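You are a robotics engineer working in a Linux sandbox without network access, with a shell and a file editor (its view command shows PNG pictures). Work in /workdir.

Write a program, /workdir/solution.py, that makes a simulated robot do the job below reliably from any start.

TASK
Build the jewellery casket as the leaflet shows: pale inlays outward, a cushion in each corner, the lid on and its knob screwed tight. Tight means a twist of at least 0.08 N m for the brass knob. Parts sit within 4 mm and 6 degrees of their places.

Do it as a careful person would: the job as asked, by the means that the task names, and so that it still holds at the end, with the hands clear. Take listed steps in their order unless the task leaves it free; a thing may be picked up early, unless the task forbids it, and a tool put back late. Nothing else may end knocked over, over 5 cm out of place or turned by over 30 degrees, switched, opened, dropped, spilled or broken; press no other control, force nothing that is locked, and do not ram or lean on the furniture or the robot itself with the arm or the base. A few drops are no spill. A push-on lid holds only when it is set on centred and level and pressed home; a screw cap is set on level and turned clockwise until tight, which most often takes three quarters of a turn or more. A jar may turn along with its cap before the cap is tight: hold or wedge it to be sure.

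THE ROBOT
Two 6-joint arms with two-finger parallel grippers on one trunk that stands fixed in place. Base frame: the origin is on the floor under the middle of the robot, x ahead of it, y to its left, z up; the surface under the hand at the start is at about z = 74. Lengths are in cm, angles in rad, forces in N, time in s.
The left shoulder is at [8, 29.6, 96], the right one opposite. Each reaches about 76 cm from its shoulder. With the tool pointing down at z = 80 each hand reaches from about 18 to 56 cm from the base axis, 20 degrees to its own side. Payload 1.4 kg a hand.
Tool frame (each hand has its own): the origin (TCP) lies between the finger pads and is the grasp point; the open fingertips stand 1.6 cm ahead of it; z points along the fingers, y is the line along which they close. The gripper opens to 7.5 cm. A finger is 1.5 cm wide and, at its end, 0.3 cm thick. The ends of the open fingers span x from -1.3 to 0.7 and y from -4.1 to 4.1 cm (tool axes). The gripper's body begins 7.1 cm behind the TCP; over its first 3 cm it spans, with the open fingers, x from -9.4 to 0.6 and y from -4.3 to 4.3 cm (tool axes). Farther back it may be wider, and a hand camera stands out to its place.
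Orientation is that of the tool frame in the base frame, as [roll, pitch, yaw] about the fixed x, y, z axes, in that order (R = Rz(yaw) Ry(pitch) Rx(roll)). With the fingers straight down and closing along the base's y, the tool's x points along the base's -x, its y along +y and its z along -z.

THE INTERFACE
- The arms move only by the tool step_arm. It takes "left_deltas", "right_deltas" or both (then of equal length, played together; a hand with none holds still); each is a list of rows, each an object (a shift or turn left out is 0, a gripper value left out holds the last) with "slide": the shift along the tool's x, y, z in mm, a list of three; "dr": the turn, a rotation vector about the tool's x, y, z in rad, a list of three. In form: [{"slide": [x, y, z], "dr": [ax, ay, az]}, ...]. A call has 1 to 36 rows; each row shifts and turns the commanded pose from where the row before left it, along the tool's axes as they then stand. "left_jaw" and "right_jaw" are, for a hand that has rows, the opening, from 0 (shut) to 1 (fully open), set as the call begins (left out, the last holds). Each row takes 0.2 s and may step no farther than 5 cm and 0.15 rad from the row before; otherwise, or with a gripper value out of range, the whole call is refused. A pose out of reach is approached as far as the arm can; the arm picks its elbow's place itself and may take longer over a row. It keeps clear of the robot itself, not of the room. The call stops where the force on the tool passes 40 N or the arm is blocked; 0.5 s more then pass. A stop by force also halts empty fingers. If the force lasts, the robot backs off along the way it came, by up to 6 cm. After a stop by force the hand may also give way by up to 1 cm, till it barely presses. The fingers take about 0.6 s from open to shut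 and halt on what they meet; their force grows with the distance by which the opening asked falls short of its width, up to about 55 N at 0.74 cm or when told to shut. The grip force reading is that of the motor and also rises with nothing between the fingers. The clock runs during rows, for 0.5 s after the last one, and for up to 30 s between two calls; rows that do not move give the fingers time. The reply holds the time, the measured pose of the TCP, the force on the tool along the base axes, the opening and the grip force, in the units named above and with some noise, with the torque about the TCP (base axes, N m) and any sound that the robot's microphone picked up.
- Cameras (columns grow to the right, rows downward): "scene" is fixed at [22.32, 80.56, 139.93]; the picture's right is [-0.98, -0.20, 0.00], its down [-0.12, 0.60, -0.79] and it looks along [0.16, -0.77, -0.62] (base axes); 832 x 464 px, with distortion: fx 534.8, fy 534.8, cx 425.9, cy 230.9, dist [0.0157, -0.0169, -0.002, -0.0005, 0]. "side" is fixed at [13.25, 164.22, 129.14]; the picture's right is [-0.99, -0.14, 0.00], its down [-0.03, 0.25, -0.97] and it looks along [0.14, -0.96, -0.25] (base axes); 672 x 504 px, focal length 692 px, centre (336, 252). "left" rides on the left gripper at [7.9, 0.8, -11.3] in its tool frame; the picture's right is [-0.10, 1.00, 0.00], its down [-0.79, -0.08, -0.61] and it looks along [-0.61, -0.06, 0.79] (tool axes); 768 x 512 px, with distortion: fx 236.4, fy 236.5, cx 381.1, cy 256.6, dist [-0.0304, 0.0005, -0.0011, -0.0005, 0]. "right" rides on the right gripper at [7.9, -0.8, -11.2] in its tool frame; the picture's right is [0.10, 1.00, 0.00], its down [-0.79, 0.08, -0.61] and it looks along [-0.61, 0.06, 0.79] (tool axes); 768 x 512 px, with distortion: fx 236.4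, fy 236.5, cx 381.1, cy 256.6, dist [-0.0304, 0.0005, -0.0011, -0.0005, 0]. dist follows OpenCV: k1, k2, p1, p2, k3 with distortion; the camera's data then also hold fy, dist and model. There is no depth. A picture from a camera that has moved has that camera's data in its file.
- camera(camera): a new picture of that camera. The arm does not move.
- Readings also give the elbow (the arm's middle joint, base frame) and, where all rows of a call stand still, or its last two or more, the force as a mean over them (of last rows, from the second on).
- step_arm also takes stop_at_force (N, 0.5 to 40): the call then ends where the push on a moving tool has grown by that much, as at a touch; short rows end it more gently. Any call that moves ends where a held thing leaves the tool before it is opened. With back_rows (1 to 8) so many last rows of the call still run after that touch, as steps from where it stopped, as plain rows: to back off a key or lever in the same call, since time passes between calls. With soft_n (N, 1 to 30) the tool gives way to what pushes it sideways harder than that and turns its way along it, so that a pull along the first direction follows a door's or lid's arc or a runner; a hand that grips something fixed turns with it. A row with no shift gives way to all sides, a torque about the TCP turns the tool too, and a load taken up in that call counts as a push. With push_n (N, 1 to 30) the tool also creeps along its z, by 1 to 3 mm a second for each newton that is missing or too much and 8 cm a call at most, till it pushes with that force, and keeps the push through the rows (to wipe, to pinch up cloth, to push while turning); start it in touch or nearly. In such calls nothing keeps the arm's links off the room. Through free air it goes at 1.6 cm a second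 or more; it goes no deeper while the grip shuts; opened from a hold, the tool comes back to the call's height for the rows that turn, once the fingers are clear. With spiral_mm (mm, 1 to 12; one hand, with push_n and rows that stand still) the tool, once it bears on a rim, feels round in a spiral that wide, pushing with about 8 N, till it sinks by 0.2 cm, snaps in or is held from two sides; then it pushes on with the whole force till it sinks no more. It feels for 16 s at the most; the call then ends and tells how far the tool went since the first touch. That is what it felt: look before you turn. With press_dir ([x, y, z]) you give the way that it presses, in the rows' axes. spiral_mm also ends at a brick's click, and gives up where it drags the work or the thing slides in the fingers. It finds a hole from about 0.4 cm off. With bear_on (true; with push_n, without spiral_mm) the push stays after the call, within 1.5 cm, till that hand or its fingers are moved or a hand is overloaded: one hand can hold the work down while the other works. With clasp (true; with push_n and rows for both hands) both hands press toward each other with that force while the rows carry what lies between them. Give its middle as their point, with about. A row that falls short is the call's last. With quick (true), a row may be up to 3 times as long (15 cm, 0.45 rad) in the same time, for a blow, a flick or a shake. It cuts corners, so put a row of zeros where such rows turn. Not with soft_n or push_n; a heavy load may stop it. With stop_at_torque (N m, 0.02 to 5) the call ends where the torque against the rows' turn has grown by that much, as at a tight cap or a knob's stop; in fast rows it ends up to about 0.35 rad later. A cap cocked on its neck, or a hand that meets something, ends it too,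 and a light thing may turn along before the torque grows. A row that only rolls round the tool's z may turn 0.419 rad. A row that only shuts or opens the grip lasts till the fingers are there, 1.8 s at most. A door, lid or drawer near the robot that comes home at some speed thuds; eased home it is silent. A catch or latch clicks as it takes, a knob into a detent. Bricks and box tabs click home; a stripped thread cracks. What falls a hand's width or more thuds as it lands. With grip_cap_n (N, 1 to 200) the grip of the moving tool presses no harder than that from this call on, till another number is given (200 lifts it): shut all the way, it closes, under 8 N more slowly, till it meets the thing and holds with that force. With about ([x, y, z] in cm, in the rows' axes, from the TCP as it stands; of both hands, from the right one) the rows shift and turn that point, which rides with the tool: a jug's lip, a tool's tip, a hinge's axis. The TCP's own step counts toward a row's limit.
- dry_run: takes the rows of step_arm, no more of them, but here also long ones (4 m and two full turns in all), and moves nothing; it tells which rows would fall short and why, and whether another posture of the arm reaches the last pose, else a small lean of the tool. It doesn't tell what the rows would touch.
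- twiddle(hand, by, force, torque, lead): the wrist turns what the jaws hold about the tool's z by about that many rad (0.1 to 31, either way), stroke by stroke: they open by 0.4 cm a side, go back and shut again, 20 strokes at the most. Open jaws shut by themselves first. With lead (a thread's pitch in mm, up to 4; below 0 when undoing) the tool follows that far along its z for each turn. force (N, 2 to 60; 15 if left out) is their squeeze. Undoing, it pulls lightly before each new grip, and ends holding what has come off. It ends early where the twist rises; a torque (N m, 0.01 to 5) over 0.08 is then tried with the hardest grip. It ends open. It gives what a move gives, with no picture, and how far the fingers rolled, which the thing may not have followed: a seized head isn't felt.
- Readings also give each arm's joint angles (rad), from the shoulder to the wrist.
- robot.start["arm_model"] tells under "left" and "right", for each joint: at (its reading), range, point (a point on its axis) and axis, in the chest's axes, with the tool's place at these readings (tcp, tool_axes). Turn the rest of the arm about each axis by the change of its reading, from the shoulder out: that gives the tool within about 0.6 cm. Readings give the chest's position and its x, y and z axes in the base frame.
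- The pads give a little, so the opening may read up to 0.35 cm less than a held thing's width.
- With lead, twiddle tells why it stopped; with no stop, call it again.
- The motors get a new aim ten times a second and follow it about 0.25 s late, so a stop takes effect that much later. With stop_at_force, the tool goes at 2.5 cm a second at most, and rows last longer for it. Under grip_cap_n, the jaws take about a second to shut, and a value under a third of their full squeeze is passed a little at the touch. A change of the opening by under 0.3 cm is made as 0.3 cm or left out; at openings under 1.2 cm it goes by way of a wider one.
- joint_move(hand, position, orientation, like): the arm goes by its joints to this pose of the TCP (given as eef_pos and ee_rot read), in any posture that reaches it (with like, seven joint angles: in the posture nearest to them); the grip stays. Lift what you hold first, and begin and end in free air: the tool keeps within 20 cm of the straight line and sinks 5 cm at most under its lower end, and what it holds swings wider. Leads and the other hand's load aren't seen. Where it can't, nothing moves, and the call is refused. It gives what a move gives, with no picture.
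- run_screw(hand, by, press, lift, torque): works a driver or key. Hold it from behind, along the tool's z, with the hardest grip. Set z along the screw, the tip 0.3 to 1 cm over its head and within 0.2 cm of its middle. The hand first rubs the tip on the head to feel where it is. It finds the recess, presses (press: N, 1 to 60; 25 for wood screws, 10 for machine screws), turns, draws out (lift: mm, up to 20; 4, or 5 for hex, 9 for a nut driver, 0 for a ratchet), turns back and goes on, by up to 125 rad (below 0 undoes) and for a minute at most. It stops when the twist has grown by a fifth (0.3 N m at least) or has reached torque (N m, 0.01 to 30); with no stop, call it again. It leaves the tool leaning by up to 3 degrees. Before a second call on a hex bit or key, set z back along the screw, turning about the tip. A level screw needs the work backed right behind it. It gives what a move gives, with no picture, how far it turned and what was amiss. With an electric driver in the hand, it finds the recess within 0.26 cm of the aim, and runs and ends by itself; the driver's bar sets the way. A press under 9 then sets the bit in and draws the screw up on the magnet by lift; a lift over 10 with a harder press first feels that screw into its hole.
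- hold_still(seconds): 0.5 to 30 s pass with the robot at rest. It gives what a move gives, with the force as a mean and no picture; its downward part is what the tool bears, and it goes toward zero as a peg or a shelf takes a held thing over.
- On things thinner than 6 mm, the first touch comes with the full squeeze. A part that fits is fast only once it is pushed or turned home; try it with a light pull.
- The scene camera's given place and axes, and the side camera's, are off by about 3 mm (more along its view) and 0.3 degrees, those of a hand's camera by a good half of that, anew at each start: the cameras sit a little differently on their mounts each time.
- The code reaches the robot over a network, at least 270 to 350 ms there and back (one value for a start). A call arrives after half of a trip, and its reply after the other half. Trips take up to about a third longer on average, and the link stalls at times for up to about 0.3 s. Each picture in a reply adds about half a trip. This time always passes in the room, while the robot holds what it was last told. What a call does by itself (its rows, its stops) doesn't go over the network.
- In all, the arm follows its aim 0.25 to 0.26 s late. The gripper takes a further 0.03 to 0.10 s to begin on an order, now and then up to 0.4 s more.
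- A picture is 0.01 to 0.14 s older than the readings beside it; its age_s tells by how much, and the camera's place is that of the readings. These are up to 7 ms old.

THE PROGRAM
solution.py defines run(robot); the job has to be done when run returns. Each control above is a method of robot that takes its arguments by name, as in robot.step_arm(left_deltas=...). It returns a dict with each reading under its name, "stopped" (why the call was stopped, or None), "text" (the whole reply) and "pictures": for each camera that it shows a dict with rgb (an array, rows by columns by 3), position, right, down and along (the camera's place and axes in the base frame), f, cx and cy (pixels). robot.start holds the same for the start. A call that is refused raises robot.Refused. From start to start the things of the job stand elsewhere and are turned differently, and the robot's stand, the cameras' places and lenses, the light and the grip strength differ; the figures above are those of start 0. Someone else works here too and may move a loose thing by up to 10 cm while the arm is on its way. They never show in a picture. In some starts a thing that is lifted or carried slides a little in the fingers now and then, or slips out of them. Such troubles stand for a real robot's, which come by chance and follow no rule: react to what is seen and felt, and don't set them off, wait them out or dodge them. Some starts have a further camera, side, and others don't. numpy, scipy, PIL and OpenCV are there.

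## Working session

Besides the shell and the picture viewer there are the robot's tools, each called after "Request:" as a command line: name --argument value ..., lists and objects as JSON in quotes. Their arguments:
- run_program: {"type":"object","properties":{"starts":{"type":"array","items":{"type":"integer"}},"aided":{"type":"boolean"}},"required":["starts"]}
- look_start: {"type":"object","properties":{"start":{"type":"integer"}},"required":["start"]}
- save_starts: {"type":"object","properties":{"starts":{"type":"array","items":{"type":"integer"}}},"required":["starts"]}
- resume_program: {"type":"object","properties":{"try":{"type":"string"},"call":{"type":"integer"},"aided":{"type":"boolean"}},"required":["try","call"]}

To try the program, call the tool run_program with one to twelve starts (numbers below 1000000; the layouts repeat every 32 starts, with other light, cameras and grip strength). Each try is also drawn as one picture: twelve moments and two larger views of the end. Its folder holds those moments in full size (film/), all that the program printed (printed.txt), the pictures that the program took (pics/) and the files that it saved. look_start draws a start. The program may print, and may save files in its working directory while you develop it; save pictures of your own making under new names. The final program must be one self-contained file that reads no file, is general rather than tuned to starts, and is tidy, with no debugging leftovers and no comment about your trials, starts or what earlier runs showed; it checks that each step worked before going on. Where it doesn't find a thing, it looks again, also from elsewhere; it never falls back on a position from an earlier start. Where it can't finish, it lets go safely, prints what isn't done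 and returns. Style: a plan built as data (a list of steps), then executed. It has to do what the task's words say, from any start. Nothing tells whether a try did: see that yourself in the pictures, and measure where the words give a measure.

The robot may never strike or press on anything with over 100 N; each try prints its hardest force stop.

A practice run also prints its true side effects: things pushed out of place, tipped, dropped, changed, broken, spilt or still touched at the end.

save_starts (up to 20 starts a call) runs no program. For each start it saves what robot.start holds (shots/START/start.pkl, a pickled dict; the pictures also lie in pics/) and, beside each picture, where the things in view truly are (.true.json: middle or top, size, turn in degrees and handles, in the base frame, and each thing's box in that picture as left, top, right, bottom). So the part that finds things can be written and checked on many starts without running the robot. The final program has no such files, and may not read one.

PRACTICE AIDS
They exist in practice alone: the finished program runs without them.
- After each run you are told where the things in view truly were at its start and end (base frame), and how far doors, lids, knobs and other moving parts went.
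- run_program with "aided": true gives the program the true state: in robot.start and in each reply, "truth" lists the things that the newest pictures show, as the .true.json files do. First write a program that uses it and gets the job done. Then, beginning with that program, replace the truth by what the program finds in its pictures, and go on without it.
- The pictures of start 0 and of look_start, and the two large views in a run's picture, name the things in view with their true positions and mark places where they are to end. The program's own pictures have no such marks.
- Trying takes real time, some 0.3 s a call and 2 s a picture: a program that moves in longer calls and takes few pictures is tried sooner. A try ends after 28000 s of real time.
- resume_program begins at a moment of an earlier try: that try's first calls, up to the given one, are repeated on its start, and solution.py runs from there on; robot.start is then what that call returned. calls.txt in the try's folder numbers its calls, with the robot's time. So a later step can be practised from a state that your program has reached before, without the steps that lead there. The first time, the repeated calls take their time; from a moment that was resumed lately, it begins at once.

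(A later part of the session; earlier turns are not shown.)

```bash
cd /workdir && cat src/plan.py src/room.py
```

```text
from dataclasses import dataclass, replace
from scipy.optimize import linear_sum_assignment
from hand import *

# ---------------------------------------------------------------- the kinds of parts


@dataclass
class Kind:
    """How one kind of part is held and where it goes."""
    shape: Shape
    seats: list       # its places in the bench frame
    turns: int        # in how many ways, turned about z, it sits alike
    pinches: list     # tool poses in its own frame
    width: float      # between the fingers
    opening: float    # of the fingers as they come and go
    gates: list       # height above the seat at which it enters, the parts that take it there, and where
    force: float = 200
    thin: bool = False

    def fits(self, gap):
        """Whether fingers that stand so far apart can be holding it."""
        return max(0.8 * self.width - 0.25, 0.15) < gap < self.width + 0.6


def pinches(places, yaws, pitches, pad=(0, 0, 1.0)):
    """Tool poses that bring a point of the pads to those places, leant about the closing line."""
    return [frame(place, downward(yaw * DEG, pitch * DEG)) @ frame(-np.array(pad))
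            for place in places for yaw in yaws for pitch in pitches]


def both_ways(*angles):
    return [sense * angle for sense in (-1, 1) for angle in angles]


def board(shape, seats, turns, offsets, depth, host, *more_gates):
    """A panel or divider: pinched by its faces near the top and let down into grooves at both ends."""
    thick, long, tall = shape.bounds[1]
    return Kind(shape, [frame((x, y, FLOOR_Z), rz(yaw * DEG)) for x, y, yaw in seats], turns,
                pinches([(0, y, tall - depth) for y in offsets], (-90, 90), range(-30, 41, 10)), 2 * thick,
                2 * thick + 1.6, [(PANEL_TALL, host, [(0, -long), (0, long)]), *more_gates], thin=True)


PAD = frame(1.0 * Z)
SQUARE, ROUND = range(0, 360, 90), range(0, 360, 30)
BY_THE_KNOB = pinches([1.85 * Z], ROUND, range(0, 41, 10), (0, 0, 1.1))
KINDS = {
    'post': Kind(POST, [frame((a * HOLE_X, b * HOLE_Y, FLOOR_Z - TENON_TALL), rz(k * np.pi / 2))
                        for k, (a, b) in enumerate(CORNERS)], 1,
                 pinches([(POST_TALL - 2.2) * Z], SQUARE, range(-30, 41, 5))
                 + pinches([(POST_TALL - 1.6) * Z], SQUARE, both_ways(45, 50, 55, 60, *range(65, 136, 10)), (0, 0, 1.45))
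                 + pinches([(POST_TALL - 1.3) * Z], SQUARE, (-30, -15), (0.7, 0, 1.3))
                 + pinches([3.6 * Z], SQUARE, both_ways(90), (0, 0, 2.0))
                 + pinches([2.5 * Z], SQUARE, both_ways(*range(100, 131, 5)), (0, 0, 1.45)),
                 2 * POST_HALF, 3.3, [(TENON_TALL, None, [])]),
    'long panel': board(LONG_PANEL, [(HOLE_X, 0, 180), (-HOLE_X, 0, 0)], 1, (-4, 0, 4), 1.3, 'post'),
    'short panel': board(SHORT_PANEL, [(0, -HOLE_Y, 90), (0, HOLE_Y, -90)], 1, (-2, 0, 2), 1.3, 'post'),
    'long divider': board(LONG_DIVIDER, [(0, 0, 0)], 2, (-4.4, 0, 4.4), 0.9, 'short panel'),
    'cross divider': board(CROSS_DIVIDER, [(0, -SLOT_Y, 90), (0, SLOT_Y, 90)], 2, (-2.6, -1.5, 1.5, 2.6), 0.8,
                           'long panel', (DIVIDER_TALL, 'long divider', [(0, 0)])),
    'cushion': Kind(CUSHION, [frame((a * 2.7, b * 5.22, FLOOR_Z)) for a, b in CORNERS], 4,
                    pinches([(CUSHION_TALL - 0.6) * Z], SQUARE, range(-30, 41, 10), (0, 0, 1.35))
                    + pinches([(CUSHION_TALL - 0.6) * Z], SQUARE, (-35, -20), (1.1, 0, 1.35)),
                    4.3, 6.2, [(2.9, None, [])], force=8),
    'lid': Kind(LID, [frame(LID_Z * Z)], 2,
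                [H for pitch in range(0, 41, 5) for H in
                 pinches([(LID_TOP + 0.1 + 0.004 * pitch) * Z], ROUND, [pitch], (min(0.025 * pitch, 0.5), 0, 1.6))],
                0.44, 2.0, [(LID_PLUG, 'post', [(a * HOLE_X, b * HOLE_Y) for a, b in CORNERS])]),
    'knob': Kind(KNOB, [frame((LID_Z + LID_TOP) * Z)], 12,
                 BY_THE_KNOB + pinches([1.8 * Z], (0, 180), both_ways(45, 50, 55, 60, 70, 80, 90), (0, 0, 1.1)),
                 2.4, 3.8, [(STUD_TOP - LID_TOP, 'lid', [(0, 0)])], force=20),
}
KINDS['lid with knob'] = replace(KINDS['lid'], pinches=[frame(LID_TOP * Z) @ H for H in BY_THE_KNOB],
                                 width=2.4, opening=3.8, force=25)
# How a fallen post is taken that lies too far off and too much askew to be taken by its sides.
ENDWISE = replace(KINDS['post'], width=POST_TALL, opening=7.5, force=20,
                  pinches=[frame(POST_TALL / 2 * Z, rz(angle * DEG) @ rx(np.pi / 2)) @ H for angle in SQUARE
                           for H in pinches([0 * Z], (0, 180), range(0, 46, 5), (0.1, 0, 1.35))])


def kind_of(body):
    return ENDWISE if body.endwise else KINDS[body.name]


# ---------------------------------------------------------------- choosing hand, pinch and place

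# Where the casket's base is best worked on, and the point of the bench frame that the mat's weight bears on.
WORK_PLACE, MAT_MIDDLE = (46, 4), (-3, 1, 0)


@dataclass
class Move:
    """A hand takes a body by a pinch to a target: a seat if final, else a spot to take it anew from."""
    hand: Hand
    body: Body
    pinch: np.ndarray
    target: np.ndarray
    final: bool


def strain(hand, T, gap=6.6):
    """How near to its limits the arm is with the tool at T; infinite beyond them."""
    q = hand.joints_for(T, np.zeros(6), 2)
    spare = np.minimum(q - hand.chain.limits[:, 0], hand.chain.limits[:, 1] - q)
    spare[2] = q[2] - 0.33
    distance = body_distance(hand.chain.forward(q), gap) if spare.min() > 0.07 else 0
    return ((0.12 / spare) ** 2).sum() + max(0, 2.5 - distance) ** 2 if distance > 0.15 else np.inf


def leant(hand, T, pivot, angle):
    """A board at T, leant toward the arm about the line along it through a point of its own."""
    away = np.sign(T[:2, 0] @ (T[:2, 3] - hand.chain.base[:2]))
    return T @ frame(pivot, ry(-away * angle)) @ frame(-pivot)


def stance(hand, kind, T, pinch, heights, pivot):
    """The least lean at which the hand has the part so high above T, and the strain at it."""
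    for lean in np.arange(0, 29 if kind.thin else 1, 2) * DEG:
        tool = leant(hand, T, pivot, lean) @ pinch
        if hand.chain.inverse(tool)[2] > -0.4:
            total = strain(hand, shifted(tool, max(heights) * Z), kind.opening + 0.6)
            if total < (2.2 if kind.thin else 12):
                return lean, total + strain(hand, shifted(tool, min(heights) * Z), kind.opening + 0.6)
    return 0, np.inf


def skewed(T, pinch, angle):
    """The pose into which closing fingers turn a part at T if they come turned by that angle about the vertical."""
    pad = (T @ pinch @ PAD)[:3, 3]
    return frame(pad, rz(angle)) @ frame(-pad) @ T


def ratings(hands, body, T, final=False, skew=0):
    """For each hand and pinch, how awkward it is to hold the body at T."""
    world, kind = hands[0].world, kind_of(body)
    others, own, wide = world.cloud(T[:3, 3], [body]), apply(T, body.shape.P), kind.opening + 2 * abs(skew)
    heights = (kind.gates[0][0] * (body.name == 'cushion'), kind.gates[0][0] + 0.8) if final else (0, 1.5)
    costs = np.full((len(hands), len(kind.pinches)), np.inf)
    for j, pinch in enumerate(kind.pinches):
        if (T @ pinch)[2, 2] > (-0.74 if final and body.name == 'knob' else -0.45):
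            continue
        pose = skewed(T, pinch, skew)
        tool = shifted(pose @ pinch, (heights[0] + 0.7 * (heights[0] > 0)) * Z)
        for i, hand in enumerate(hands):
            lean, cost = stance(hand, kind, pose, pinch, heights, np.zeros(3) if final else pinch[:3, 3])
            if final and body.name == 'knob':
                cost += strain(hand, T @ frame(R=rz(-45 * DEG)) @ pinch)
            costs[i, j] = cost + lean / DEG * (0.8 if final else 0.3)
        if np.isfinite(costs[:, j]).any():
            room, above = world.room(tool, kind.width, wide - 0.7 * final, others)
            room = min(room, world.room(tool, wide, wide, own)[0] + 0.2 * (body.name != 'cushion'))
            aside = np.hypot(*(pinch @ PAD)[:2, 3]) * (0.15 * kind.thin + 1.5 * (body.name in STREWN))
            looking_away = ramp(tool[:2, 0] @ (world.S[:2, 3] - tool[:2, 3]), 0, 20)
            costs[:, j] += (6 * (1 + tool[2, 2]) + aside + 1.5 * looking_away + (0.5 / room) ** 2
                            if room > 0.15 and above > 0.1 else np.inf)
    return costs


def picking_costs(hands, body, endwise=False):
    """The ratings for taking a part as it lies; a strewn one is taken askew if it cannot well be taken squarely."""
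    best, body.endwise = None, endwise
    for skew in np.array((0, -12, 12, -24, 24, -36, 36) if body.name in STREWN and not endwise else (0,)) * DEG:
        costs = ratings(hands, body, body.T, skew=skew) + 8 * abs(skew)
        for hand, barred in body.barred:
            costs[hands.index(hand), [pinch is barred for pinch in kind_of(body).pinches]] = np.inf
        if best is None or costs.min() < best.min():
            best, body.skew = costs, skew
        if best.min() < 9:
            break
    return best


def free_spots(world, body, rests, count=3):
    """Poses on bare felt, apart from each other, where a part can be set down in one of the given ways."""
    cell, cloud = 0.5, apply(inv(world.S), world.cloud(world.S[:3, 3], [body], 60))
    xs, ys = np.arange(MAT_X[0], MAT_X[1], cell), np.arange(-MAT_Y, MAT_Y, cell)
    free = np.pad(np.ones((len(xs) - 2, len(ys) - 2), np.uint8), 1)
    for x, y, z in cloud[cloud[:, 2] > MAT_Z + 0.3]:
        cv2.circle(free, (round((y - ys[0]) / cell), round((x - xs[0]) / cell)), round(0.25 * (z - MAT_Z) / cell), 0, -1)
    for b in (b for b in world.bodies if b is not body and b.name in ('lid', 'bench')):
        half = (7.2, 9.6) if b.name == 'bench' else b.shape.bounds[1, :2]
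        corners = apply(inv(world.S) @ b.T, np.c_[np.array(CORNERS) * half, np.zeros(4)])
        cv2.fillConvexPoly(free, np.round((corners[:, 1::-1] - (ys[0], xs[0])) / cell).astype(np.int32), 0)
    clear = np.pad(cell * cv2.distanceTransform(free, cv2.DIST_L2, 5), 40)
    P, poses = apply(world.S, grid(xs, ys, (MAT_Z,))).reshape(len(xs), len(ys), 3), []
    for rest in rests:
        cells = np.unique(np.round(apply(rest, body.shape.P)[:, :2] / cell).astype(int) + 40, axis=0)
        room = np.min([clear[i:i + len(xs), j:j + len(ys)] for i, j in cells], 0)
        worth = np.where(room > 1.1, np.minimum(room, 3.5), -99) - 0.06 * np.hypot(P[..., 0] - 38, P[..., 1])
        for _ in range(count):
            if worth.max() > -50:
                spot = P[np.unravel_index(worth.argmax(), worth.shape)]
                poses.append(frame(spot, world.S[:3, :3]) @ rest)
                worth[np.linalg.norm(P - spot, axis=2) < 9] = -99
    return poses


def standing_spots(world, body):
    """Upright poses on bare felt; a toppled knob is stood on the lid, where there is room for the leaning hand."""
    if body.name == 'knob' and fallen(body) and world.fitted('lid'):
        return [world.S @ frame((0, y, LID_Z + LID_TOP), rz(yaw * DEG)) for y in (-4.5, 4.5) for yaw in ROUND]
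    turn = 360 // min(KINDS[body.name].turns, 4)
    return free_spots(world, body, [frame(R=rz(yaw * DEG)) for yaw in range(0, turn, 45)])


def lying_spots(world, body):
    """Poses of a fallen part on bare felt with the same face up."""
    roll = max(SQUARE, key=lambda angle: (body.T[:3, :3] @ rz(-angle * DEG))[2] @ -X)
    return free_spots(world, body, [lying(body.shape, 0 * Z, yaw * DEG, 0, roll * DEG) for yaw in ROUND])


def cheapest(hands, body, targets, totals, final=False):
    """The move that costs least by a table of targets, hands and pinches; None if none is possible."""
    if not np.isfinite(totals).any():
        return None
    k, i, j = np.unravel_index(np.argmin(totals), np.shape(totals))
    return Move(hands[i], body, kind_of(body).pinches[j], targets[k], final)


def detour(hands, body, picking, placing):
    """The first leg of the best way to a seat by way of new holds on spots that were not tried yet, or None."""
    world, goals = hands[0].world, [(costs, 0) for costs in placing]
    for spots in (standing_spots, lying_spots)[:1 + fallen(body)]:
        poses = [T for T in spots(world, body) if all(np.any(np.array(apart(T, old)) > (1.5, 0.2)) for old in body.stops)]
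        stops = [ratings(hands, body, T) for T in poses]
        for _ in range(2):
            rests = [min((costs + goal).min() + rest for goal, rest in goals) + 5 for costs in stops]
            goals += zip(stops, rests)
        move = cheapest(hands, body, poses, [picking + costs + rest for costs, rest in zip(stops, rests)])
        if move:
            return move
    if body.name == 'post' and fallen(body):
        picking = picking_costs(hands, body, endwise=True)
        return cheapest(hands, body, poses, [picking + ratings(hands, body, T) + rest for T, rest in zip(poses, rests)])
    return None


def free_seats(world, name):
    """The seats of that kind that are still empty, the farthest first."""
    seats = [world.S @ seat for seat in KINDS[name].seats]
    return sorted((T for T in seats if all(apart(T, b.seat)[0] > 1 for b in world.fitted(name))), key=lambda T: -T[0, 3])


def choose(hands, bodies):
    """The next move for one of these parts of a kind, or None if none can be brought nearer its seat."""
    if not bodies:
        return None
    world, name = hands[0].world, bodies[0].name
    turns = [frame(R=rz(2 * np.pi * k / KINDS[name].turns)) for k in range(KINDS[name].turns)]
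    seats = [[T @ turn for turn in turns] for T in free_seats(world, name)]
    picking = np.array([picking_costs(hands, body) for body in bodies])
    placing = np.array([[ratings(hands, bodies[0], T, True) for T in turned_ways] for turned_ways in seats])
    totals = placing[:, None] + picking[None, :, None]
    leaning = [name == 'cushion' and not flat_level(world.S, b.middle()) for b in bodies]
    best = np.where(leaning, np.inf, totals.min((2, 3, 4)))
    stuck = np.isinf(picking).all((1, 2))
    pairs = zip(*linear_sum_assignment(np.minimum(best, 25) + 25 * stuck))
    for s, b in sorted(pairs, key=lambda pair: best[pair] < 25 or upright(bodies[pair[1]].T)):
        note('choose', name, s, b, best)  # dev
        if best[s, b] < 25:
            return cheapest(hands, bodies[b], seats[s], totals[s, b], True)
        move = (fallen(bodies[b]) or not stuck[b]) and detour(hands, bodies[b], picking[b], placing[s])
        if move:
            return move
    return None


def shelve(hands, body):
    """A move that stands the part on bare felt, or None."""
    return detour(hands, body, picking_costs(hands, body), [0])


def working_shift(world):
    """How far the mat has still to be slid for all on it to be in easy reach, and to leave room for all behind it."""
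    x, y, _ = world.S[:3, 3]
    behind = any(fallen(post) and post.middle()[0] > x + MAT_X[1] for post in world.loose('post'))
    nearer = x - WORK_PLACE[0] + 3 * behind
    if nearer < -4.5:
        return 2.8 * X
    return np.array([-nearer, np.clip(WORK_PLACE[1] - y, 0.4 * nearer, 1.2 * nearer), 0]) * (nearer > 2.5)


def in_the_way(world, shift):
    """The loose parts that the mat would shove or drag off the table as it slides by that much."""
    def swept(body):
        x, y, _ = apply(inv(world.S) @ body.T, body.shape.P).T
        return shift[0] < 0 and (x.min() < MAT_X[0] + 6 or y.max() > MAT_Y - 1) or shift[0] > 0 and x.max() > MAT_X[1]

    return [b for b in world.parts() if not world.rides(b) and swept(b)]


def best_haul(hands, shift):
    """The hand, and its pose on the holed strip, that slides the mat by that much most easily and most squarely."""
    world, options = hands[0].world, []
    cloud = world.cloud(apply(world.S, STRIP_X * X), [world.bench], 30)
    for pinch in pinches([(STRIP_X, y, STRIP_Z - 0.35) for y in np.arange(-7.5, 9.1, 1.5)], (-90, 90), (-20, -10, 0, 10, 20)):
        T = world.S @ pinch
        room, above = world.room(T, 2.8, 4.4, cloud)
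        askew = np.cross(T[:3, 3] - apply(world.S, MAT_MIDDLE), unit(shift))[2]
        if room > 0.25 and above > 0.1:
            options += [(sum(strain(hand, shifted(T, d)) for d in (0 * Z, 3 * Z, shift, shift + 3 * Z)) / 2
                         + (askew / 4) ** 2 + (0.6 / room) ** 2 + 12 * (1 + T[2, 2]), hand, T) for hand in hands]
    cost, hand, T = min(options, key=lambda option: option[0], default=(np.inf, None, None))
    note('haul', cost, hand and hand.side, hand and apply(inv(world.S), T[:3, 3]), hand and T[:3, 0], shift)  # dev
    if np.isinf(cost):
        raise Trouble('no hand can get hold of the mat')
    return hand, T
from find import *
from arm import *

# ---------------------------------------------------------------- room for the hand

# The gripper's plate, its body, the camera and the camera's bracket, in the tool frame.
HOUSING = np.array([box((-9.4, 0.8), 5, (-10.1, -5.7))[:2], box((-8.4, 0.8), 4, (-20, -10))[:2],
                    box((5.7, 10.1), 3, (-13.5, -9.1))[:2], box((0, 8), 2, (-13, -10.5))[:2]])
# The points of the hand, beside its fingertips, that the controller keeps away from the robot's own body.
GUARDED = np.array([(9.4, 0, -11.3), (7.9, 0, -15), (-8.6, 0, -11), *grid((-9.4, 0), (-5.2, 5.2), (-4.3,))])


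def hand_corners(gap):
    """The outermost points of the hand, in the tool frame."""
    fingers = [grid(s[1:3], side * (gap / 2 + s[3:]), s[:1]) for s in FINGER for side in (-1, 1)]
    return np.vstack(fingers + [grid(*bounds.T) for bounds in HOUSING])


def outside(excess):
    """Signed distance from a box, given how far points lie beyond it along each axis."""
    return np.linalg.norm(np.maximum(excess, 0), axis=-1) + np.minimum(excess.max(-1), 0)


def hand_distance(P, shut, wide):
    """How far points in the tool frame are from the hand while its gap goes from shut to wide."""
    x, y, z = P[:, 0], np.abs(P[:, 1]), P[:, 2]
    least, most, inner, outer = (np.interp(-z, -FINGER[:, 0], column) for column in FINGER.T[1:])
    excess = np.stack([np.maximum(0.7 * (least - x), x - most), np.maximum(z - FINGER[0, 0], FINGER[-1, 0] - z),
                       np.maximum(shut / 2 + inner - y, y - wide / 2 - outer)], 1)
    housing = np.maximum(HOUSING[:, :1] - P, P - HOUSING[:, 1:])
    return np.minimum(outside(excess), 0.6 * outside(housing).min(0))


def body_distance(T, gap=6.6):
    """About how far a hand at T is from being held back by the platform or an arm's foot."""
    x, y, z = apply(T, np.vstack([GUARDED, grid((0,), (-gap / 2 - 0.2, gap / 2 + 0.2), (1.5,))])).T
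    return min(outside(np.c_[x - 17.1, np.abs(y) - 46, z - 86.2]).min(),
               outside(np.c_[np.hypot(x - 6, np.abs(y) - 30) - 6.7, z - 103]).min())


class World:
    """What is known of the bench and of the things on it."""

    def __init__(self, S):
        self.S, self.bodies = S, [*kit_as_laid_out(S), Body('platform', PLATFORM, np.eye(4))]
        self.table, self.bench = self.bodies[:2]
        self.hands, self.scene, self.doubted = [], None, []

    def parts(self):
        return [b for b in self.bodies if b.name not in ('table', 'bench', 'platform', 'leaflet')]

    def rides(self, body):
        """Whether a part stands safely on the mat."""
        x, y, _ = apply(inv(self.S), body.middle())
        return apply(body.T, body.shape.P)[:, 2].min() > MAT_Z - 0.5 and MAT_X[0] + 0.9 < x < MAT_X[1] and abs(y) < MAT_Y - 0.3

    def move_bench(self, S):
        """Takes note that the mat has come to lie at S, with all that rides on it."""
        for body in filter(self.rides, self.parts()):
            body.T, body.barred, body.stops = S @ inv(self.S) @ body.T, [], []
            body.seat = None if body.seat is None else S @ inv(self.S) @ body.seat
        self.S = self.bench.T = S

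    def loose(self, name):
        return [b for b in self.bodies if b.name == name and b.seat is None]

    def fitted(self, name):
        return [b for b in self.bodies if b.name == name and b.seat is not None]

    def ceiling(self):
        """A height at which a hand passes over all the parts that stand about."""
        parts = [b for b in self.parts() if all(b is not hand.held for hand in self.hands)]
        return 1.6 + max([RIM_Z] + [b.T[2, 3] + b.shape.bounds[1, 2] + 0.8 * (b.shape is LID) + 1.8 * (b.name == 'lid with knob')
                                    for b in parts if b.T[2, 2] > 0.5])

    def cloud(self, about, without=(), within=25):
        """Points on whatever stands near a place."""
        P = np.vstack([apply(b.T, b.shape.P) for b in self.bodies if b not in without])
        return P[(np.linalg.norm(P[:, :2] - about[:2], axis=1) < within) & (P[:, 2] > TABLE_Z + 0.5)]

    def room(self, T, shut, wide, cloud):
        """The least distance of the hand from things as it comes straight down to T, and from the ground."""
        corners = apply(T, hand_corners(wide))
        lo, hi = corners.min(0) - 1.2, corners.max(0) + 1.2
        cloud = cloud[(cloud > lo).all(1) & (cloud[:, :2] < hi[:2]).all(1)]
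        P = np.vstack([apply(inv(T), cloud[cloud[:, 2] - lift > lo[2]] - lift * Z) for lift in (0, 1.2, 2.4, 3.6, 5)])
        return hand_distance(P, shut, wide).min(initial=1.2), (corners[:, 2] - ground(self.S, corners)).min()
```

```bash
cd /workdir && cat src/hand.py src/arm.py
```

```text
from room import *

# ---------------------------------------------------------------- a hand that sees where it is

CAMERA_PLACE = np.array([7.9, 0.78, -11.22])


class Trouble(Exception):
    """A step went wrong in a way that calls for a new look and another attempt."""
    weight = 1


class Missing(Trouble):
    """A part is not found, or not where a hand can take it."""
    weight = 2


class Replan(Trouble):
    """Nothing went wrong, but the step has to be planned anew."""
    weight = 0.25


class Unreachable(Replan):
    """A move was not begun, since the arm could not make it."""


class Hand(Arm):
    """An arm with its camera and what it holds (held, at grip in the tool frame)."""

    def __init__(self, robot, side, world):
        super().__init__(robot, side)
        self.world, self.held, self.grip, self.taken_from = world, None, None, None
        self.sense, picture = 1 if side == 'left' else -1, robot.start['pictures'][side]
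        told = View(picture).told
        self.told_mount = frame(CAMERA_PLACE * (1, self.sense, 1), self.chain.forward(self.q)[:3, :3].T @ told[:3, :3])
        self.mount, self.open_pictures = self.told_mount, []
        self.misreadings, self.bite, self.stickiness = [], BITE.copy(), 0.004
        world.hands.append(self)
        self.catch_up(told)
        self.fit_mount(picture)

    def fit_mount(self, picture):
        """Finds how the camera truly sits from the open fingers, which stay sharp in the mean of the first pictures."""
        if self.gap > 7.4 and len(self.open_pictures) < 5:
            self.open_pictures.append(picture['rgb'])
            view = View({**picture, 'rgb': np.mean(self.open_pictures, 0)})
            view.T, root = self.told_mount, np.diag(np.repeat([1 / 0.15, 1 / 0.003], 3))
            share, _ = align_edges(view, [view], finger_edges, root, (7, 5, 3, 2), self.told_mount)
            if share > 0.5:
                self.mount = view.T
            note('mount', self.side, share, twist(self.told_mount, view.T) * MM)  # dev

    def reaches(self, q, margin=0.04):
        limits = self.chain.limits
        return q[2] > 0.2 + 2 * margin and (q > limits[:, 0] + margin).all() and (q < limits[:, 1] - margin).all()

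    def lowest(self, T):
        """Height of the lowest point of the hand and what it holds."""
        P = hand_corners(self.gap)
        if self.held:
            P = np.vstack([P, apply(self.grip, grid(*self.held.shape.bounds.T))])
        return apply(T, P)[:, 2].min()

    def raised(self, T, height=None):
        """T lifted till all is above that height or the ceiling, and leant as far as it takes to stay within reach."""
        height = self.world.ceiling() if height is None else height
        for _ in range(40):
            T = shifted(T, max(0, height - self.lowest(T)) * Z)
            q = self.joints_for(T)
            if q[2] > 0.33 and q[3] < self.chain.limits[3, 1] - 0.06:
                break
            T = twisted(T, np.r_[0, 0, 0, -0.02 * rz(q[0])[:, 1]])
        return T

    def commands(self, poses):
        """Joint commands that take the tool through true poses, leading every joint by its friction.

        Also gives the joints at the end, and the way that each turned last.
        """
        q, slack, way, commands = self.q, self.slack, np.zeros(6), []
        last = ([self.tool] + poses)[-2]
        if (np.array(apart(last, poses[-1])) > (0.5, 0.03)).any():
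            poses = poses[:-1] + [twisted(last, twist(last, poses[-1]) * f) for f in (0.7, 0.92, 1)]
        for T in poses:
            new = self.joints_for(T, np.clip(slack + (self.joints_for(T, slack) - q) / BACKLASH, -1, 1))
            if not self.reaches(new, 0.01):
                raise Unreachable(f'the {self.side} arm cannot reach that far')
            slack, way = np.clip(slack + (new - q) / BACKLASH, -1, 1), np.clip(way + (new - q) / 0.002, -1, 1)
            q = new
            commands.append(q + self.lead(q, way))
        slight = len(poses) < 12 and apart(self.tool, poses[-1])[0] < 3 and body_distance(poses[-1]) > 5
        if not slight and not self.permits(commands):
            raise Unreachable(f'the {self.side} arm would not be let there')
        return commands, q, way

    def follow(self, poses, free=True, **options):
        """Takes the tool through true poses; where it is free it must arrive, and is left at ease."""
        commands, q, way = self.commands(poses)
        self.play(commands + free * [commands[-1], q + self.lead(q, 0.5 * way)], **options)
        note('follow', self.side, len(poses), 'q err', ((self.q - q) * 1e3).round(), q=q, got=self.q, way=way, F=self.force)  # dev
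        if free and self.short_of(q, 0.8, 0.035):
            way = np.clip((q - self.q) / 0.005, -1, 1)
            self.play([q + self.lead(q, share * way) for share in (1, 1, 1, 0.5)])
            note('made up', ((self.q - q) * 1e3).round())  # dev
        if free and self.short_of(q, 1.8, 0.06):
            self.astray = True
            raise Trouble(f'the {self.side} arm did not arrive')

    def short_of(self, q, distance, angle):
        return (np.array(apart(self.chain.forward(self.q), self.chain.forward(q))) > (distance, angle)).any()

    def play(self, commands, **options):
        stopped = self.send(commands, **options)
        if stopped:
            raise Trouble(f'the {self.side} arm was stopped: {stopped}')

    def go(self, goal, step=1.5, **options):
        """Moves the tool along a straight line."""
        self.follow(between(self.tool, goal, step), **options)

    def route(self, goal, height=None):
        """Poses up, across above everything on the table, and down to the goal."""
        here = self.tool
        A, B = self.raised(here, height), self.raised(goal, height)
        a, b = self.joints_for(A), self.joints_for(B)
        n = int(max(apart(A, B)[0] / 3, np.abs(b - a).max() / 0.11)) + 2
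        across = [self.raised(self.calibration.tool(a + (b - a) * f, self.slack), height)
                  for f in np.interp(np.arange(1, n), (0, 1, n - 1, n), (0, 0.4 / n, 1 - 0.4 / n, 1))]
        for k, T in enumerate(across):
            while body_distance(across[k]) < min(2.5, max(body_distance(A), body_distance(B))):
                across[k] = self.raised(shifted(across[k], 0.3 * X), height)
        up = between(here, A, 1.2) if A[2, 3] > here[2, 3] else []
        down = between(B, goal, 1.2) if B[2, 3] > goal[2, 3] + 0.1 else []
        return [self.raised(T, 0) for T in up + across + [B] + down]

    def travel(self, goal, height=None, **options):
        self.follow(self.route(goal, height), **options)

    def rise(self, height=None):
        """Lifts the hand straight up, clear of everything."""
        poses = [self.raised(T, 0) for T in between(self.tool, self.raised(self.tool, height), 0.8)]
        self.follow(poses, free=False)
        if self.astray:
            self.rebase()

    def catch_up(self, told):
        """Takes in a slip of the joints since the last reading, which the camera's told place shows."""
        T = told @ inv(self.told_mount)
        self.misreadings.append(T[:3, 3] - self.chain.forward(self.q)[:3, 3])
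        usual = np.median(self.misreadings, 0)
        if len(self.misreadings) > 3 and np.linalg.norm(self.misreadings[-1] - usual) > 0.09:
            note('slipped', self.side, 10 * (self.misreadings[-1] - usual))  # dev
            self.turn_to(self.chain.inverse(shifted(T, -usual)))

    def look(self, learn=True):
        """Takes a picture and finds from the bench in it where the tool truly is."""
        world, picture = self.world, self.robot.camera(camera=self.side)['pictures'][self.side]
        view = View(picture)
        self.catch_up(view.told)
        self.fit_mount(picture)
        guess = self.tool
        view.T = guess @ self.mount
        view.mask_out([apply(guess, P) for P in gripper_solids(self.gap)], 9)
        if self.held:
            self.held.T = guess @ self.grip
        firm = [b for b in world.bodies if b.firm]
        sights = len(self.calibration.sights)
        for rough in (False, True) if sights > 1 else (True,):
            view.T = guess @ self.mount
            if rough:
                aim_roughly(view, world.bodies)
            sigma = [1, 1, 1, 0.1, 0.1, 0.1] if rough or sights < 4 else [0.4, 0.4, 0.4, 0.02, 0.02, 0.02]
            share, count = align(view, [view], world.bodies, firm, sigma, (24, 12, 6, 3, 2) if rough else (10, 5, 3, 2))
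            view.sure = share > 0.5 and count > 60
            if view.sure:
                break
        if not view.sure:
            view.T = guess @ self.mount
        view.tool = view.T @ inv(self.mount)
        if self.held:
            self.held.T = view.tool @ self.grip
        if view.sure and learn:
            self.calibration.learn(self.q, self.slack, view.tool)
        note('look', self.side, round(share, 2), count, twist(guess, view.tool) * MM, view=view)  # dev
        return view

    def solids(self):
        """The corners of the convex pieces of the whole arm."""
        points, ball = self.chain.joints(self.q)[0], 4.2 * unit(grid(*[(-1, 0, 1)] * 3))
        links = [np.vstack([a + ball, b + ball]) for a, b in zip(points[1:4], points[2:5])]
        return links + [apply(self.tool, P) for P in gripper_solids(self.gap) + [grid(*bounds.T) for bounds in HOUSING[1:]]]

    def overview(self, aligned=True):
        """A picture from the fixed camera, with both arms masked."""
        world = self.world
        view = View(self.robot.camera(camera='scene')['pictures']['scene'])
        view.T = view.told if world.scene is None else world.scene
        view.mask_out([P for hand in world.hands for P in hand.solids()], 3)
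        if not aligned:
            note('scene', view=view)  # dev
            return view
        firm = [b for b in world.bodies if b.firm]
        for reaches in ((4, 2), (10, 6, 3, 2))[world.scene is None:]:
            share, _ = align(view, [view], world.bodies, firm, [1, 1, 1, 0.01, 0.01, 0.01], reaches)
            if share > 0.6:
                break
        world.scene = view.T
        note('scene', round(share, 2), view=view)  # dev
        return view

    def nudge(self, goal, rider=np.eye(4), within=0.03, length=0., landing=True):
        """Brings a frame that rides with the tool over the goal, by jolts of the joints that rub least.

        For a landing it aims so that the shoulder's swing will set the frame down on the goal.
        """
        weight = np.array([100, 100, 0, 10, 10, max(40, 100 * length)])
        log = []  # dev
        for k in range(16):
            J, miss = self.chain.jacobian(self.q, rider[:3, 3]), twist(self.tool @ rider, goal)
            if landing and miss[2] > -0.25:
                self.swing(0.65 + miss[2], rider)
                log.append('^')  # dev
                continue
            slope = landing * J[:2, 1] / J[2, 1]
            miss[:2], J[:2] = miss[:2] - slope * miss[2], J[:2] - slope[:, None] * J[2]
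            off = np.hypot(*miss[:2]) + 0.7 * max(length, 0.4) * abs(miss[5])
            log.append(round(off * 10, 1))  # dev
            if off < within * (1 + k / 12):
                break
            if off > 2.5:
                raise Trouble(f'the {self.side} hand does not come where it is sent')
            A = np.vstack([J[:, LIGHT] * weight[:, None], np.diag([1500, 100, 100, 100])])
            turn = np.linalg.lstsq(A, np.r_[miss * weight, np.zeros(4)], rcond=None)[0]
            way = np.sign(turn) * (np.abs(turn) * np.linalg.norm(A[:6], axis=0) > 40 * within)
            turn = np.abs(turn) + (1 - way * self.slack[LIGHT]) * PLAY[LIGHT]
            before, ease, jolt = self.q, self.command.copy(), np.zeros(6)
            ease[LIGHT] = (self.q + self.lead(self.q, 0))[LIGHT]
            jolt[LIGHT] = way * (self.bite + np.minimum(turn / JOLT_SHARE, turn + 0.016))
            self.play([ease + jolt, ease + jolt * np.minimum(1, np.bincount(LIGHT, 0.7 * turn) / (np.abs(jolt) + 1e-9))])
            short = (turn - way * (self.q - before)[LIGHT]) * np.abs(way) * (turn < 0.012)
            self.bite = (self.bite + np.clip(0.5 * short, -0.002, 0.002)).clip(BITE - 0.008, BITE + 0.012)
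            NOTES.append((STATE['calls'], ('jolt',), dict(side=self.side, q=before, way=way, turn=turn, jolt=jolt, got=self.q - before)))  # dev
        note('nudged', *log, 'hover', -10 * miss[2])  # dev

    def swing(self, rise, rider):
        """Swings the shoulder alone, so far as takes the rider up by that much; after a rise it is left at ease."""
        turn, before = rise / self.chain.jacobian(self.q, rider[:3, 3])[2, 1], self.q[1]
        commands = np.tile(self.command, (8, 1))
        commands[:, 1] = before + self.lead(self.q, np.sign(turn))[1] + np.minimum(np.arange(8) / 4, 1) * turn
        commands[:, 1] -= self.stickiness * (rise > 0)
        commands[-1, 1] = before + turn + self.lead(self.q, 0)[1]
        self.play(commands[:8 if rise > 0 else 6])
        if rise > 0:
            self.stickiness = np.clip(self.stickiness + 0.4 * (self.q[1] - before - turn), -0.004, 0.02)

    def relax(self):
        """Takes all push off the joints."""
        self.play([self.q + self.lead(self.q, 0)])

    def set_jaw(self, opening, force=200):
        """Opens or shuts the fingers and waits till they are there."""
        stopped = self.send([self.command] * (7 if force < 200 else 4), jaw=opening, grip_cap_n=force)
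        if stopped or self.gap > opening + 0.15 and self.squeeze < 0.6 * min(force, 40) or self.gap < opening - 0.3:
            self.play([self.command] * 6, jaw=opening)
        note('jaw', opening, force, '->', self.gap, self.squeeze)  # dev

    def hold(self, body, grip):
        self.held, self.grip, self.load = body, grip, 0.006 * body.shape.volume * Z
        body.firm, self.taken_from = False, body.T

    def let_go(self, opening):
        """Opens the fingers, with the arm at ease."""
        self.held.T = self.tool @ self.grip
        self.held, self.load = None, np.zeros(3)
        self.relax()
        self.set_jaw(opening)
from contextlib import suppress
from geom import *

# ---------------------------------------------------------------- the arms

# How far each joint's command leads its reading while it turns up, and while it turns down (rad).
LEAD_UP = np.array([0.008, 0.023, 0.0135, 0.0115, 0.0115, 0.014])
LEAD_DOWN = np.array([-0.008, -0.031, -0.018, -0.012, -0.011, -0.014])
STIFFNESS = np.array([8000, 8000, 8000, 1000, 1000, 1000])
BACKLASH = np.array([0.0033, 0.001, 0.001, 0.001, 0.003, 0.0015])
PLAY = BACKLASH * (1, 0, 0, 0, 1, 1)
# The joints that are nudged; a jolt of the command turns each by a share of what it has beyond its bite.
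LIGHT = np.array([0, 3, 4, 5])
BITE, JOLT_SHARE = np.array([0.018, 0.018, 0.021, 0.015]), np.array([0.48, 0.42, 0.36, 0.42])


class Chain:
    """Closed-form kinematics of one arm: swing, shoulder, elbow, wrist pitch, wrist lean and roll."""

    def __init__(self, model, chest):
        points, axes = np.array(model['point']) + chest, np.array(model['axis'])
        tool = frame(np.array(model['tcp']) + chest, np.array(model['tool_axes']).T)
        wrist = points[5] + axes[5] * ((points[6] - points[5]) @ axes[5])
        self.base = np.r_[points[0, :2], points[1, 2]]
        self.offset = np.linalg.norm((points[1] - points[0])[:2])
        self.links = np.linalg.norm(np.diff([points[1], points[3], points[4], wrist], axis=0), axis=1)
        self.wrist = apply(inv(tool), wrist)
        self.q0, self.at = self.inverse(tool), np.delete(model['at'], 2)
        self.sign = np.sign((self.joints(self.q0)[1] * np.delete(axes, 2, 0)).sum(1))
        span = np.delete(model['range'], 2, 0) - self.at[:, None]
        self.limits = np.sort(self.q0[:, None] + self.sign[:, None] * span, 1)

    def joints(self, q):
        """A point on each joint's axis, those axes, and the tool's pose."""
        swing, pitch = rz(q[0]), np.cumsum(q[1:4])
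        steps = np.stack([self.links * np.sin(pitch), np.zeros(3), self.links * np.cos(pitch)], 1)
        points = self.base + np.cumsum(np.vstack([self.offset * X, steps]), 0) @ swing.T
        hand = swing @ ry(pitch[2] - np.pi)
        R = hand @ rx(q[4]) @ DOWN @ rz(q[5])
        return (np.vstack([self.base, points, points[3]]), np.array([Z, *[swing[:, 1]] * 3, hand[:, 0], R[:, 2]]),
                frame(points[3] - R @ self.wrist, R))

    def forward(self, q):
        return self.joints(q)[2]

    def jacobian(self, q, point=(0, 0, 0)):
        points, axes, T = self.joints(q)
        return np.hstack([np.cross(axes, apply(T, point) - points), axes]).T

    def inverse(self, T):
        """Joints for a pose; beyond reach the elbow's angle comes out negative."""
        wrist = apply(T, self.wrist) - self.base
        swing = np.arctan2(wrist[1], wrist[0])
        M = rz(-swing) @ T[:3, :3]
        pitch, lean = np.arctan2(M[0, 2], M[2, 2]) % (2 * np.pi), np.arcsin(np.clip(M[1, 2], -1, 1))
        upper, fore, last = self.links
        out = np.hypot(*wrist[:2]) - self.offset - last * np.sin(pitch)
        up = wrist[2] - last * np.cos(pitch)
        bend = (out * out + up * up - upper ** 2 - fore ** 2) / (2 * upper * fore)
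        elbow = np.arccos(max(bend, -1)) if bend <= 1 else -np.sqrt(2 * (bend - 1))
        shoulder = np.arctan2(out, up) - np.arctan2(fore * np.sin(elbow), upper + fore * np.cos(elbow))
        roll = heading((ry(pitch - np.pi) @ rx(lean) @ DOWN).T @ M)
        return np.array([swing, shoulder, elbow, pitch - shoulder - elbow, lean, roll])


class Calibration:
    """Learns from the hand's camera where the tool truly is for given joint readings."""

    # Joint offsets, tool shift, stand shift, backlash, sag, stand tilt, joint gains.
    SIGMA = np.repeat([0.05, 1.0, 0.7, 0.001, 0.01, 0.005, 0.01], [6, 3, 3, 6, 5, 2, 6])
    WEIGHT = np.repeat([12., 250.], 3)
    TYPICAL = np.array([0, 0.8, 1.3, 1.0, 0, 0])

    def __init__(self, chain):
        self.chain, self.theta = chain, np.zeros(len(self.SIGMA))
        self.sights, self.latest = [], None

    def features(self, q, slack):
        J, T, pitch = self.chain.jacobian(q), self.chain.forward(q), np.sin(np.cumsum(q[1:4]))
        ahead, aside, _ = T[:3, 2] @ rz(q[0])
        sag = J[:, [1, 1, 2, 3, 4]] * (pitch[0], pitch[1], pitch[1], 0.3 * pitch[2] + 0.7 * ahead, aside)
        T = twisted(T, -J @ (slack * PLAY))
        return T, np.hstack([J, np.vstack([T[:3, :3], np.zeros((3, 3))]), np.eye(6)[:, :3], J * slack, sag,
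                             np.eye(6)[:, 3:5], J * (q - self.TYPICAL)]) * self.SIGMA

    def tool(self, q, slack):
        T, F = self.features(q, slack)
        error = F @ self.theta
        if self.latest is not None:
            where, rest = self.latest
            distance, angle = apart(where, T)
            error = error + rest * np.exp(-(distance / 12) ** 2 - (angle / 0.5) ** 2)
        return twisted(T, error)

    def learn(self, q, slack, true):
        T, F = self.features(q, slack)
        error = twist(T, true)
        self.sights = [s for s in self.sights if (np.array(apart(s[0], T)) > (1.0, 0.1)).any()]
        self.sights.append((T, F * self.WEIGHT[:, None], error * self.WEIGHT))
        A, y = np.vstack([s[1] for s in self.sights]), np.concatenate([s[2] for s in self.sights])
        self.theta = np.linalg.solve(A.T @ A + np.eye(A.shape[1]), A.T @ y)
        self.latest = T, error - F @ self.theta


class Arm:
    """One arm: keeps track of its command and moves the tool by its true pose."""

    def __init__(self, robot, side):
        self.robot, self.side = robot, side
        self.chain = Chain(robot.start['arm_model'][side], np.array(robot.start['chest position']))
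        self.calibration = Calibration(self.chain)
        self.q, self.slack, self.load = self.chain.q0, np.zeros(6), np.zeros(3)
        self.take(robot.start)
        self.command, self.aim, self.astray = self.q, self.chain.forward(self.q), False

    def take(self, reply):
        """Reads a reply: the position is steady, the angles are not, so the two are blended."""
        side, self.reply = self.side, reply
        self.read = frame(reply[side + '_eef_pos'], Rotation.from_euler('xyz', reply[side + '_ee_rot']).as_matrix())
        chain = self.chain
        q = chain.q0 + chain.sign * (np.delete(reply[side + '_joint angles'], 2) - chain.at)
        weight = np.repeat([1 / 0.006, 1 / 0.001], 3)
        A = np.vstack([chain.jacobian(q) * weight[:, None], np.eye(6) / 0.001])
        miss = np.r_[twist(chain.forward(q), self.read) * weight, np.zeros(6)]
        self.turn_to(q + np.linalg.lstsq(A, miss, rcond=None)[0])
        self.gap, self.squeeze = reply[side + '_finger_gap'], reply[side + '_finger_force']
        self.force = np.array(reply[side + '_contact_force'])

    def turn_to(self, q):
        self.q, self.slack = q, np.clip(self.slack + (q - self.q) / BACKLASH, -1, 1)

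    @property
    def tool(self):
        return self.calibration.tool(self.q, self.slack)

    def joints_for(self, T, slack=None, rounds=4):
        """The joint readings at which the tool truly is at T."""
        slack, q = self.slack if slack is None else slack, self.chain.inverse(T)
        for _ in range(rounds):
            q = self.chain.inverse(self.chain.forward(q) @ inv(self.calibration.tool(q, slack)) @ T)
        return q

    def effort(self, q, point, force):
        """How far the command must be ahead for a point of the tool to push with that force."""
        return force @ self.chain.jacobian(q, point)[:3] / STIFFNESS

    def lead(self, q, way):
        """How far the command must be ahead for each joint to turn that way; way 0 is at ease."""
        load = np.ones(6)
        load[1] = np.hypot(*(apply(self.chain.forward(q), self.chain.wrist) - self.chain.base)[:2]) / 45
        friction = load * ((LEAD_UP + LEAD_DOWN) + (LEAD_UP - LEAD_DOWN) * np.clip(way, -1, 1)) / 2
        return friction + self.effort(q, (0, 0, 1.2), self.load)

    def rows(self, commands, step=4.8, turn=0.145):
        """The rows that take the tool's command through joint commands, and the pose where they leave it.

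        The controller rounds each row, so the next one makes up for that.
        """
        rows, last = [], self.aim
        for q in commands:
            for T in between(last, self.chain.forward(q), step, turn):
                x = twist(np.eye(4), inv(last) @ T)
                x = np.r_[x[:3].round(2), x[3:].round(3)] * (np.abs(x).max() > 0.006 or np.abs(x[3:]).max() > 0.0006)
                rows.append({'slide': (10 * x[:3]).tolist(), 'dr': x[3:].tolist()})
                last = moved(last, x)
        return rows, last

    def permits(self, commands):
        """Whether the controller would play these commands in full."""
        rows, _ = self.rows(commands[::-1 - len(commands) // 36][::-1], 400, 7)
        return 'fall short' not in self.robot.dry_run(**{self.side + '_deltas': rows})['text']

    def send(self, commands, jaw=None, **options):
        """Plays joint commands; tells why they were cut short, if they were."""
        rows, aim = self.rows(commands)
        if jaw is not None:
            options[self.side + '_jaw'] = float(np.clip(jaw / 7.5, 0, 1))
        for i in range(0, len(rows), 36):
            self.take(self.robot.step_arm(**{self.side + '_deltas': rows[i:i + 36]}, **options))
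            if self.reply['stopped'] or 'out of reach' in self.reply['text']:
                self.command, self.aim, self.astray = self.q, self.chain.forward(self.q), True
                return self.reply['stopped'] or 'out of reach'
        self.command, self.aim = commands[-1], aim
        return None

    def rebase(self):
        """Makes the command known again, which a stop or many rows leave in doubt; to be done in free air."""
        q = self.q + self.lead(self.q, 0)
        T = self.chain.forward(q)
        with suppress(self.robot.Refused):
            self.take(self.robot.joint_move(hand=self.side, position=T[:3, 3].tolist(), like=self.reply[self.side + '_joint angles'],
                                            orientation=Rotation.from_matrix(T[:3, :3]).as_euler('xyz').tolist()))
            note('rebase', (self.q + self.lead(self.q, 0) - q) * 1e3)  # dev
            self.command, self.aim, self.astray = q, T, False
```

```bash
cd /workdir && for s in 5007 5021 4997 5012; do echo == $s; grep "screw\|stroke\|\] knob " runs/039_start$s/notes.txt | awk '/screw/{print} /stroke/{printf "%s ", $4} /\] knob/{printf "(%.1f) ", $3}'; echo; done; grep "stroke" runs/039_start5007/notes.txt | tail -6; grep "stroke" runs/039_start5012/notes.txt | tail -4
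```

```text
== 5007
(4.8) [1032] screw right 10.0 90 -30
(4.5) (4.5) 0.1 (4.5) 0.1 (4.2) 0.08 (3.8) 0.06 (3.5) 0.09 (3.2) 0.13 (3.2) 0.08 (2.8) 0.11 (2.5) 0.08 (2.2) 0.09 (2.2) 0.1 (1.8) 0.13 (1.5) 0.08 (1.2) 0.11 (1.1) 0.1 (0.8) 0.07 (0.5) 0.07 (0.5) 0.18 (0.2) 0.13 (0.2) 0.2 (0.5) 0.15 (0.5) 0.15 (0.5) 0.22 (0.2) 
== 5021
(4.8) [1026] screw left 10.0 30 -90
(3.9) (3.8) 0.06 (3.8) 0.11 (3.5) 0.09 (3.5) 0.08 (3.2) 0.1 (3.1) 0.09 (2.8) 0.11 (2.5) 0.12 (2.2) 0.11 (1.8) 0.12 (1.8) 0.08 (1.5) 0.11 (1.2) 0.13 (0.8) 0.12 (0.8) 0.1 (0.5) 0.08 (0.2) 0.12 (0.2) 0.21 (-0.2) 0.19 (-0.2) 0.23 (-0.1) 0.17 (-0.1) 0.17 (0.1) 
== 4997
(4.5) [885] screw left 15.0 30 -90
(3.2) (3.8) 0.09 (3.5) 0.08 (3.2) 0.1 (2.8) 0.1 (2.5) 0.09 (2.5) 0.08 (2.2) 0.12 (1.8) 0.14 (1.5) 0.07 (1.5) 0.13 (1.2) 0.11 (1.1) 0.14 (0.8) 0.1 (0.5) 0.08 (0.2) 0.1 (0.1) 0.13 (-0.5) 0.13 (-0.5) 0.2 (-0.8) 0.23 (0.1) 0.21 (-0.5) 
== 5012
(4.8) [1024] screw left 5.0 -15 -135
(3.8) (4.1) 0.11 (3.5) 0.12 (3.5) 0.07 (2.8) 0.13 (2.8) 0.09 (2.5) 0.09 (2.2) 0.05 (2.2) 0.06 (1.8) 0.09 (1.5) 0.09 (1.2) 0.07 (0.8) 0.1 (0.5) 0.07 (0.8) 0.06 (0.5) 0.09 (0.2) 0.09 (0.2) 0.12 (-0.2) 0.44 (0.5) 0.35 (0.8) 
[1179] stroke 18 0.18 0 2.35 12.1 26.265 [-11.2  -6.5  -0.3]
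[1187] stroke 19 0.13 0 2.33 9.8 25.867 [-8.2 -4.8 -0.1]
[1196] stroke 20 0.2 0 2.38 12.7 26.106 [-11.   -6.9  -1. ]
[1204] stroke 21 0.15 0 2.32 11.5 22.281 [-10.3  -6.7   0.2]
[1212] stroke 22 0.15 0 2.33 16.4 21.268 [-11.6  -7.7   0.6]
[1220] stroke 23 0.22 1 2.38 13.4 29.076 [-12.   -8.1  -0.5]
[1155] stroke 16 0.09 0 2.38 14.1 18.719 [ 9.8 -7.   0.1]
[1163] stroke 17 0.12 0 2.4 15.8 19.333 [10.  -7.2 -0.2]
[1171] stroke 18 0.44 1 2.4 16.5 50.514 [ 9.8 -6.7  0.8]
[1177] stroke 19 0.35 2 2.38 16.4 43.286 [10.6 -7.8  0.6]
```

```bash
cd /workdir && ls runs/039_start5007 | head -20; ls runs/039_start5007/*.txt; cat runs/039_start5007/printed.txt | tail -30
```

```text
calls.txt
ck0032.pkl
ck0040.pkl
ck0118.pkl
ck0163.pkl
ck0207.pkl
ck0261.pkl
ck0294.pkl
ck0326.pkl
ck0371.pkl
ck0405.pkl
ck0431.pkl
ck0479.pkl
ck0527.pkl
ck0573.pkl
ck0619.pkl
ck0664.pkl
ck0711.pkl
ck0787.pkl
ck0829.pkl
runs/039_start5007/calls.txt
runs/039_start5007/notes.txt
runs/039_start5007/printed.txt
```

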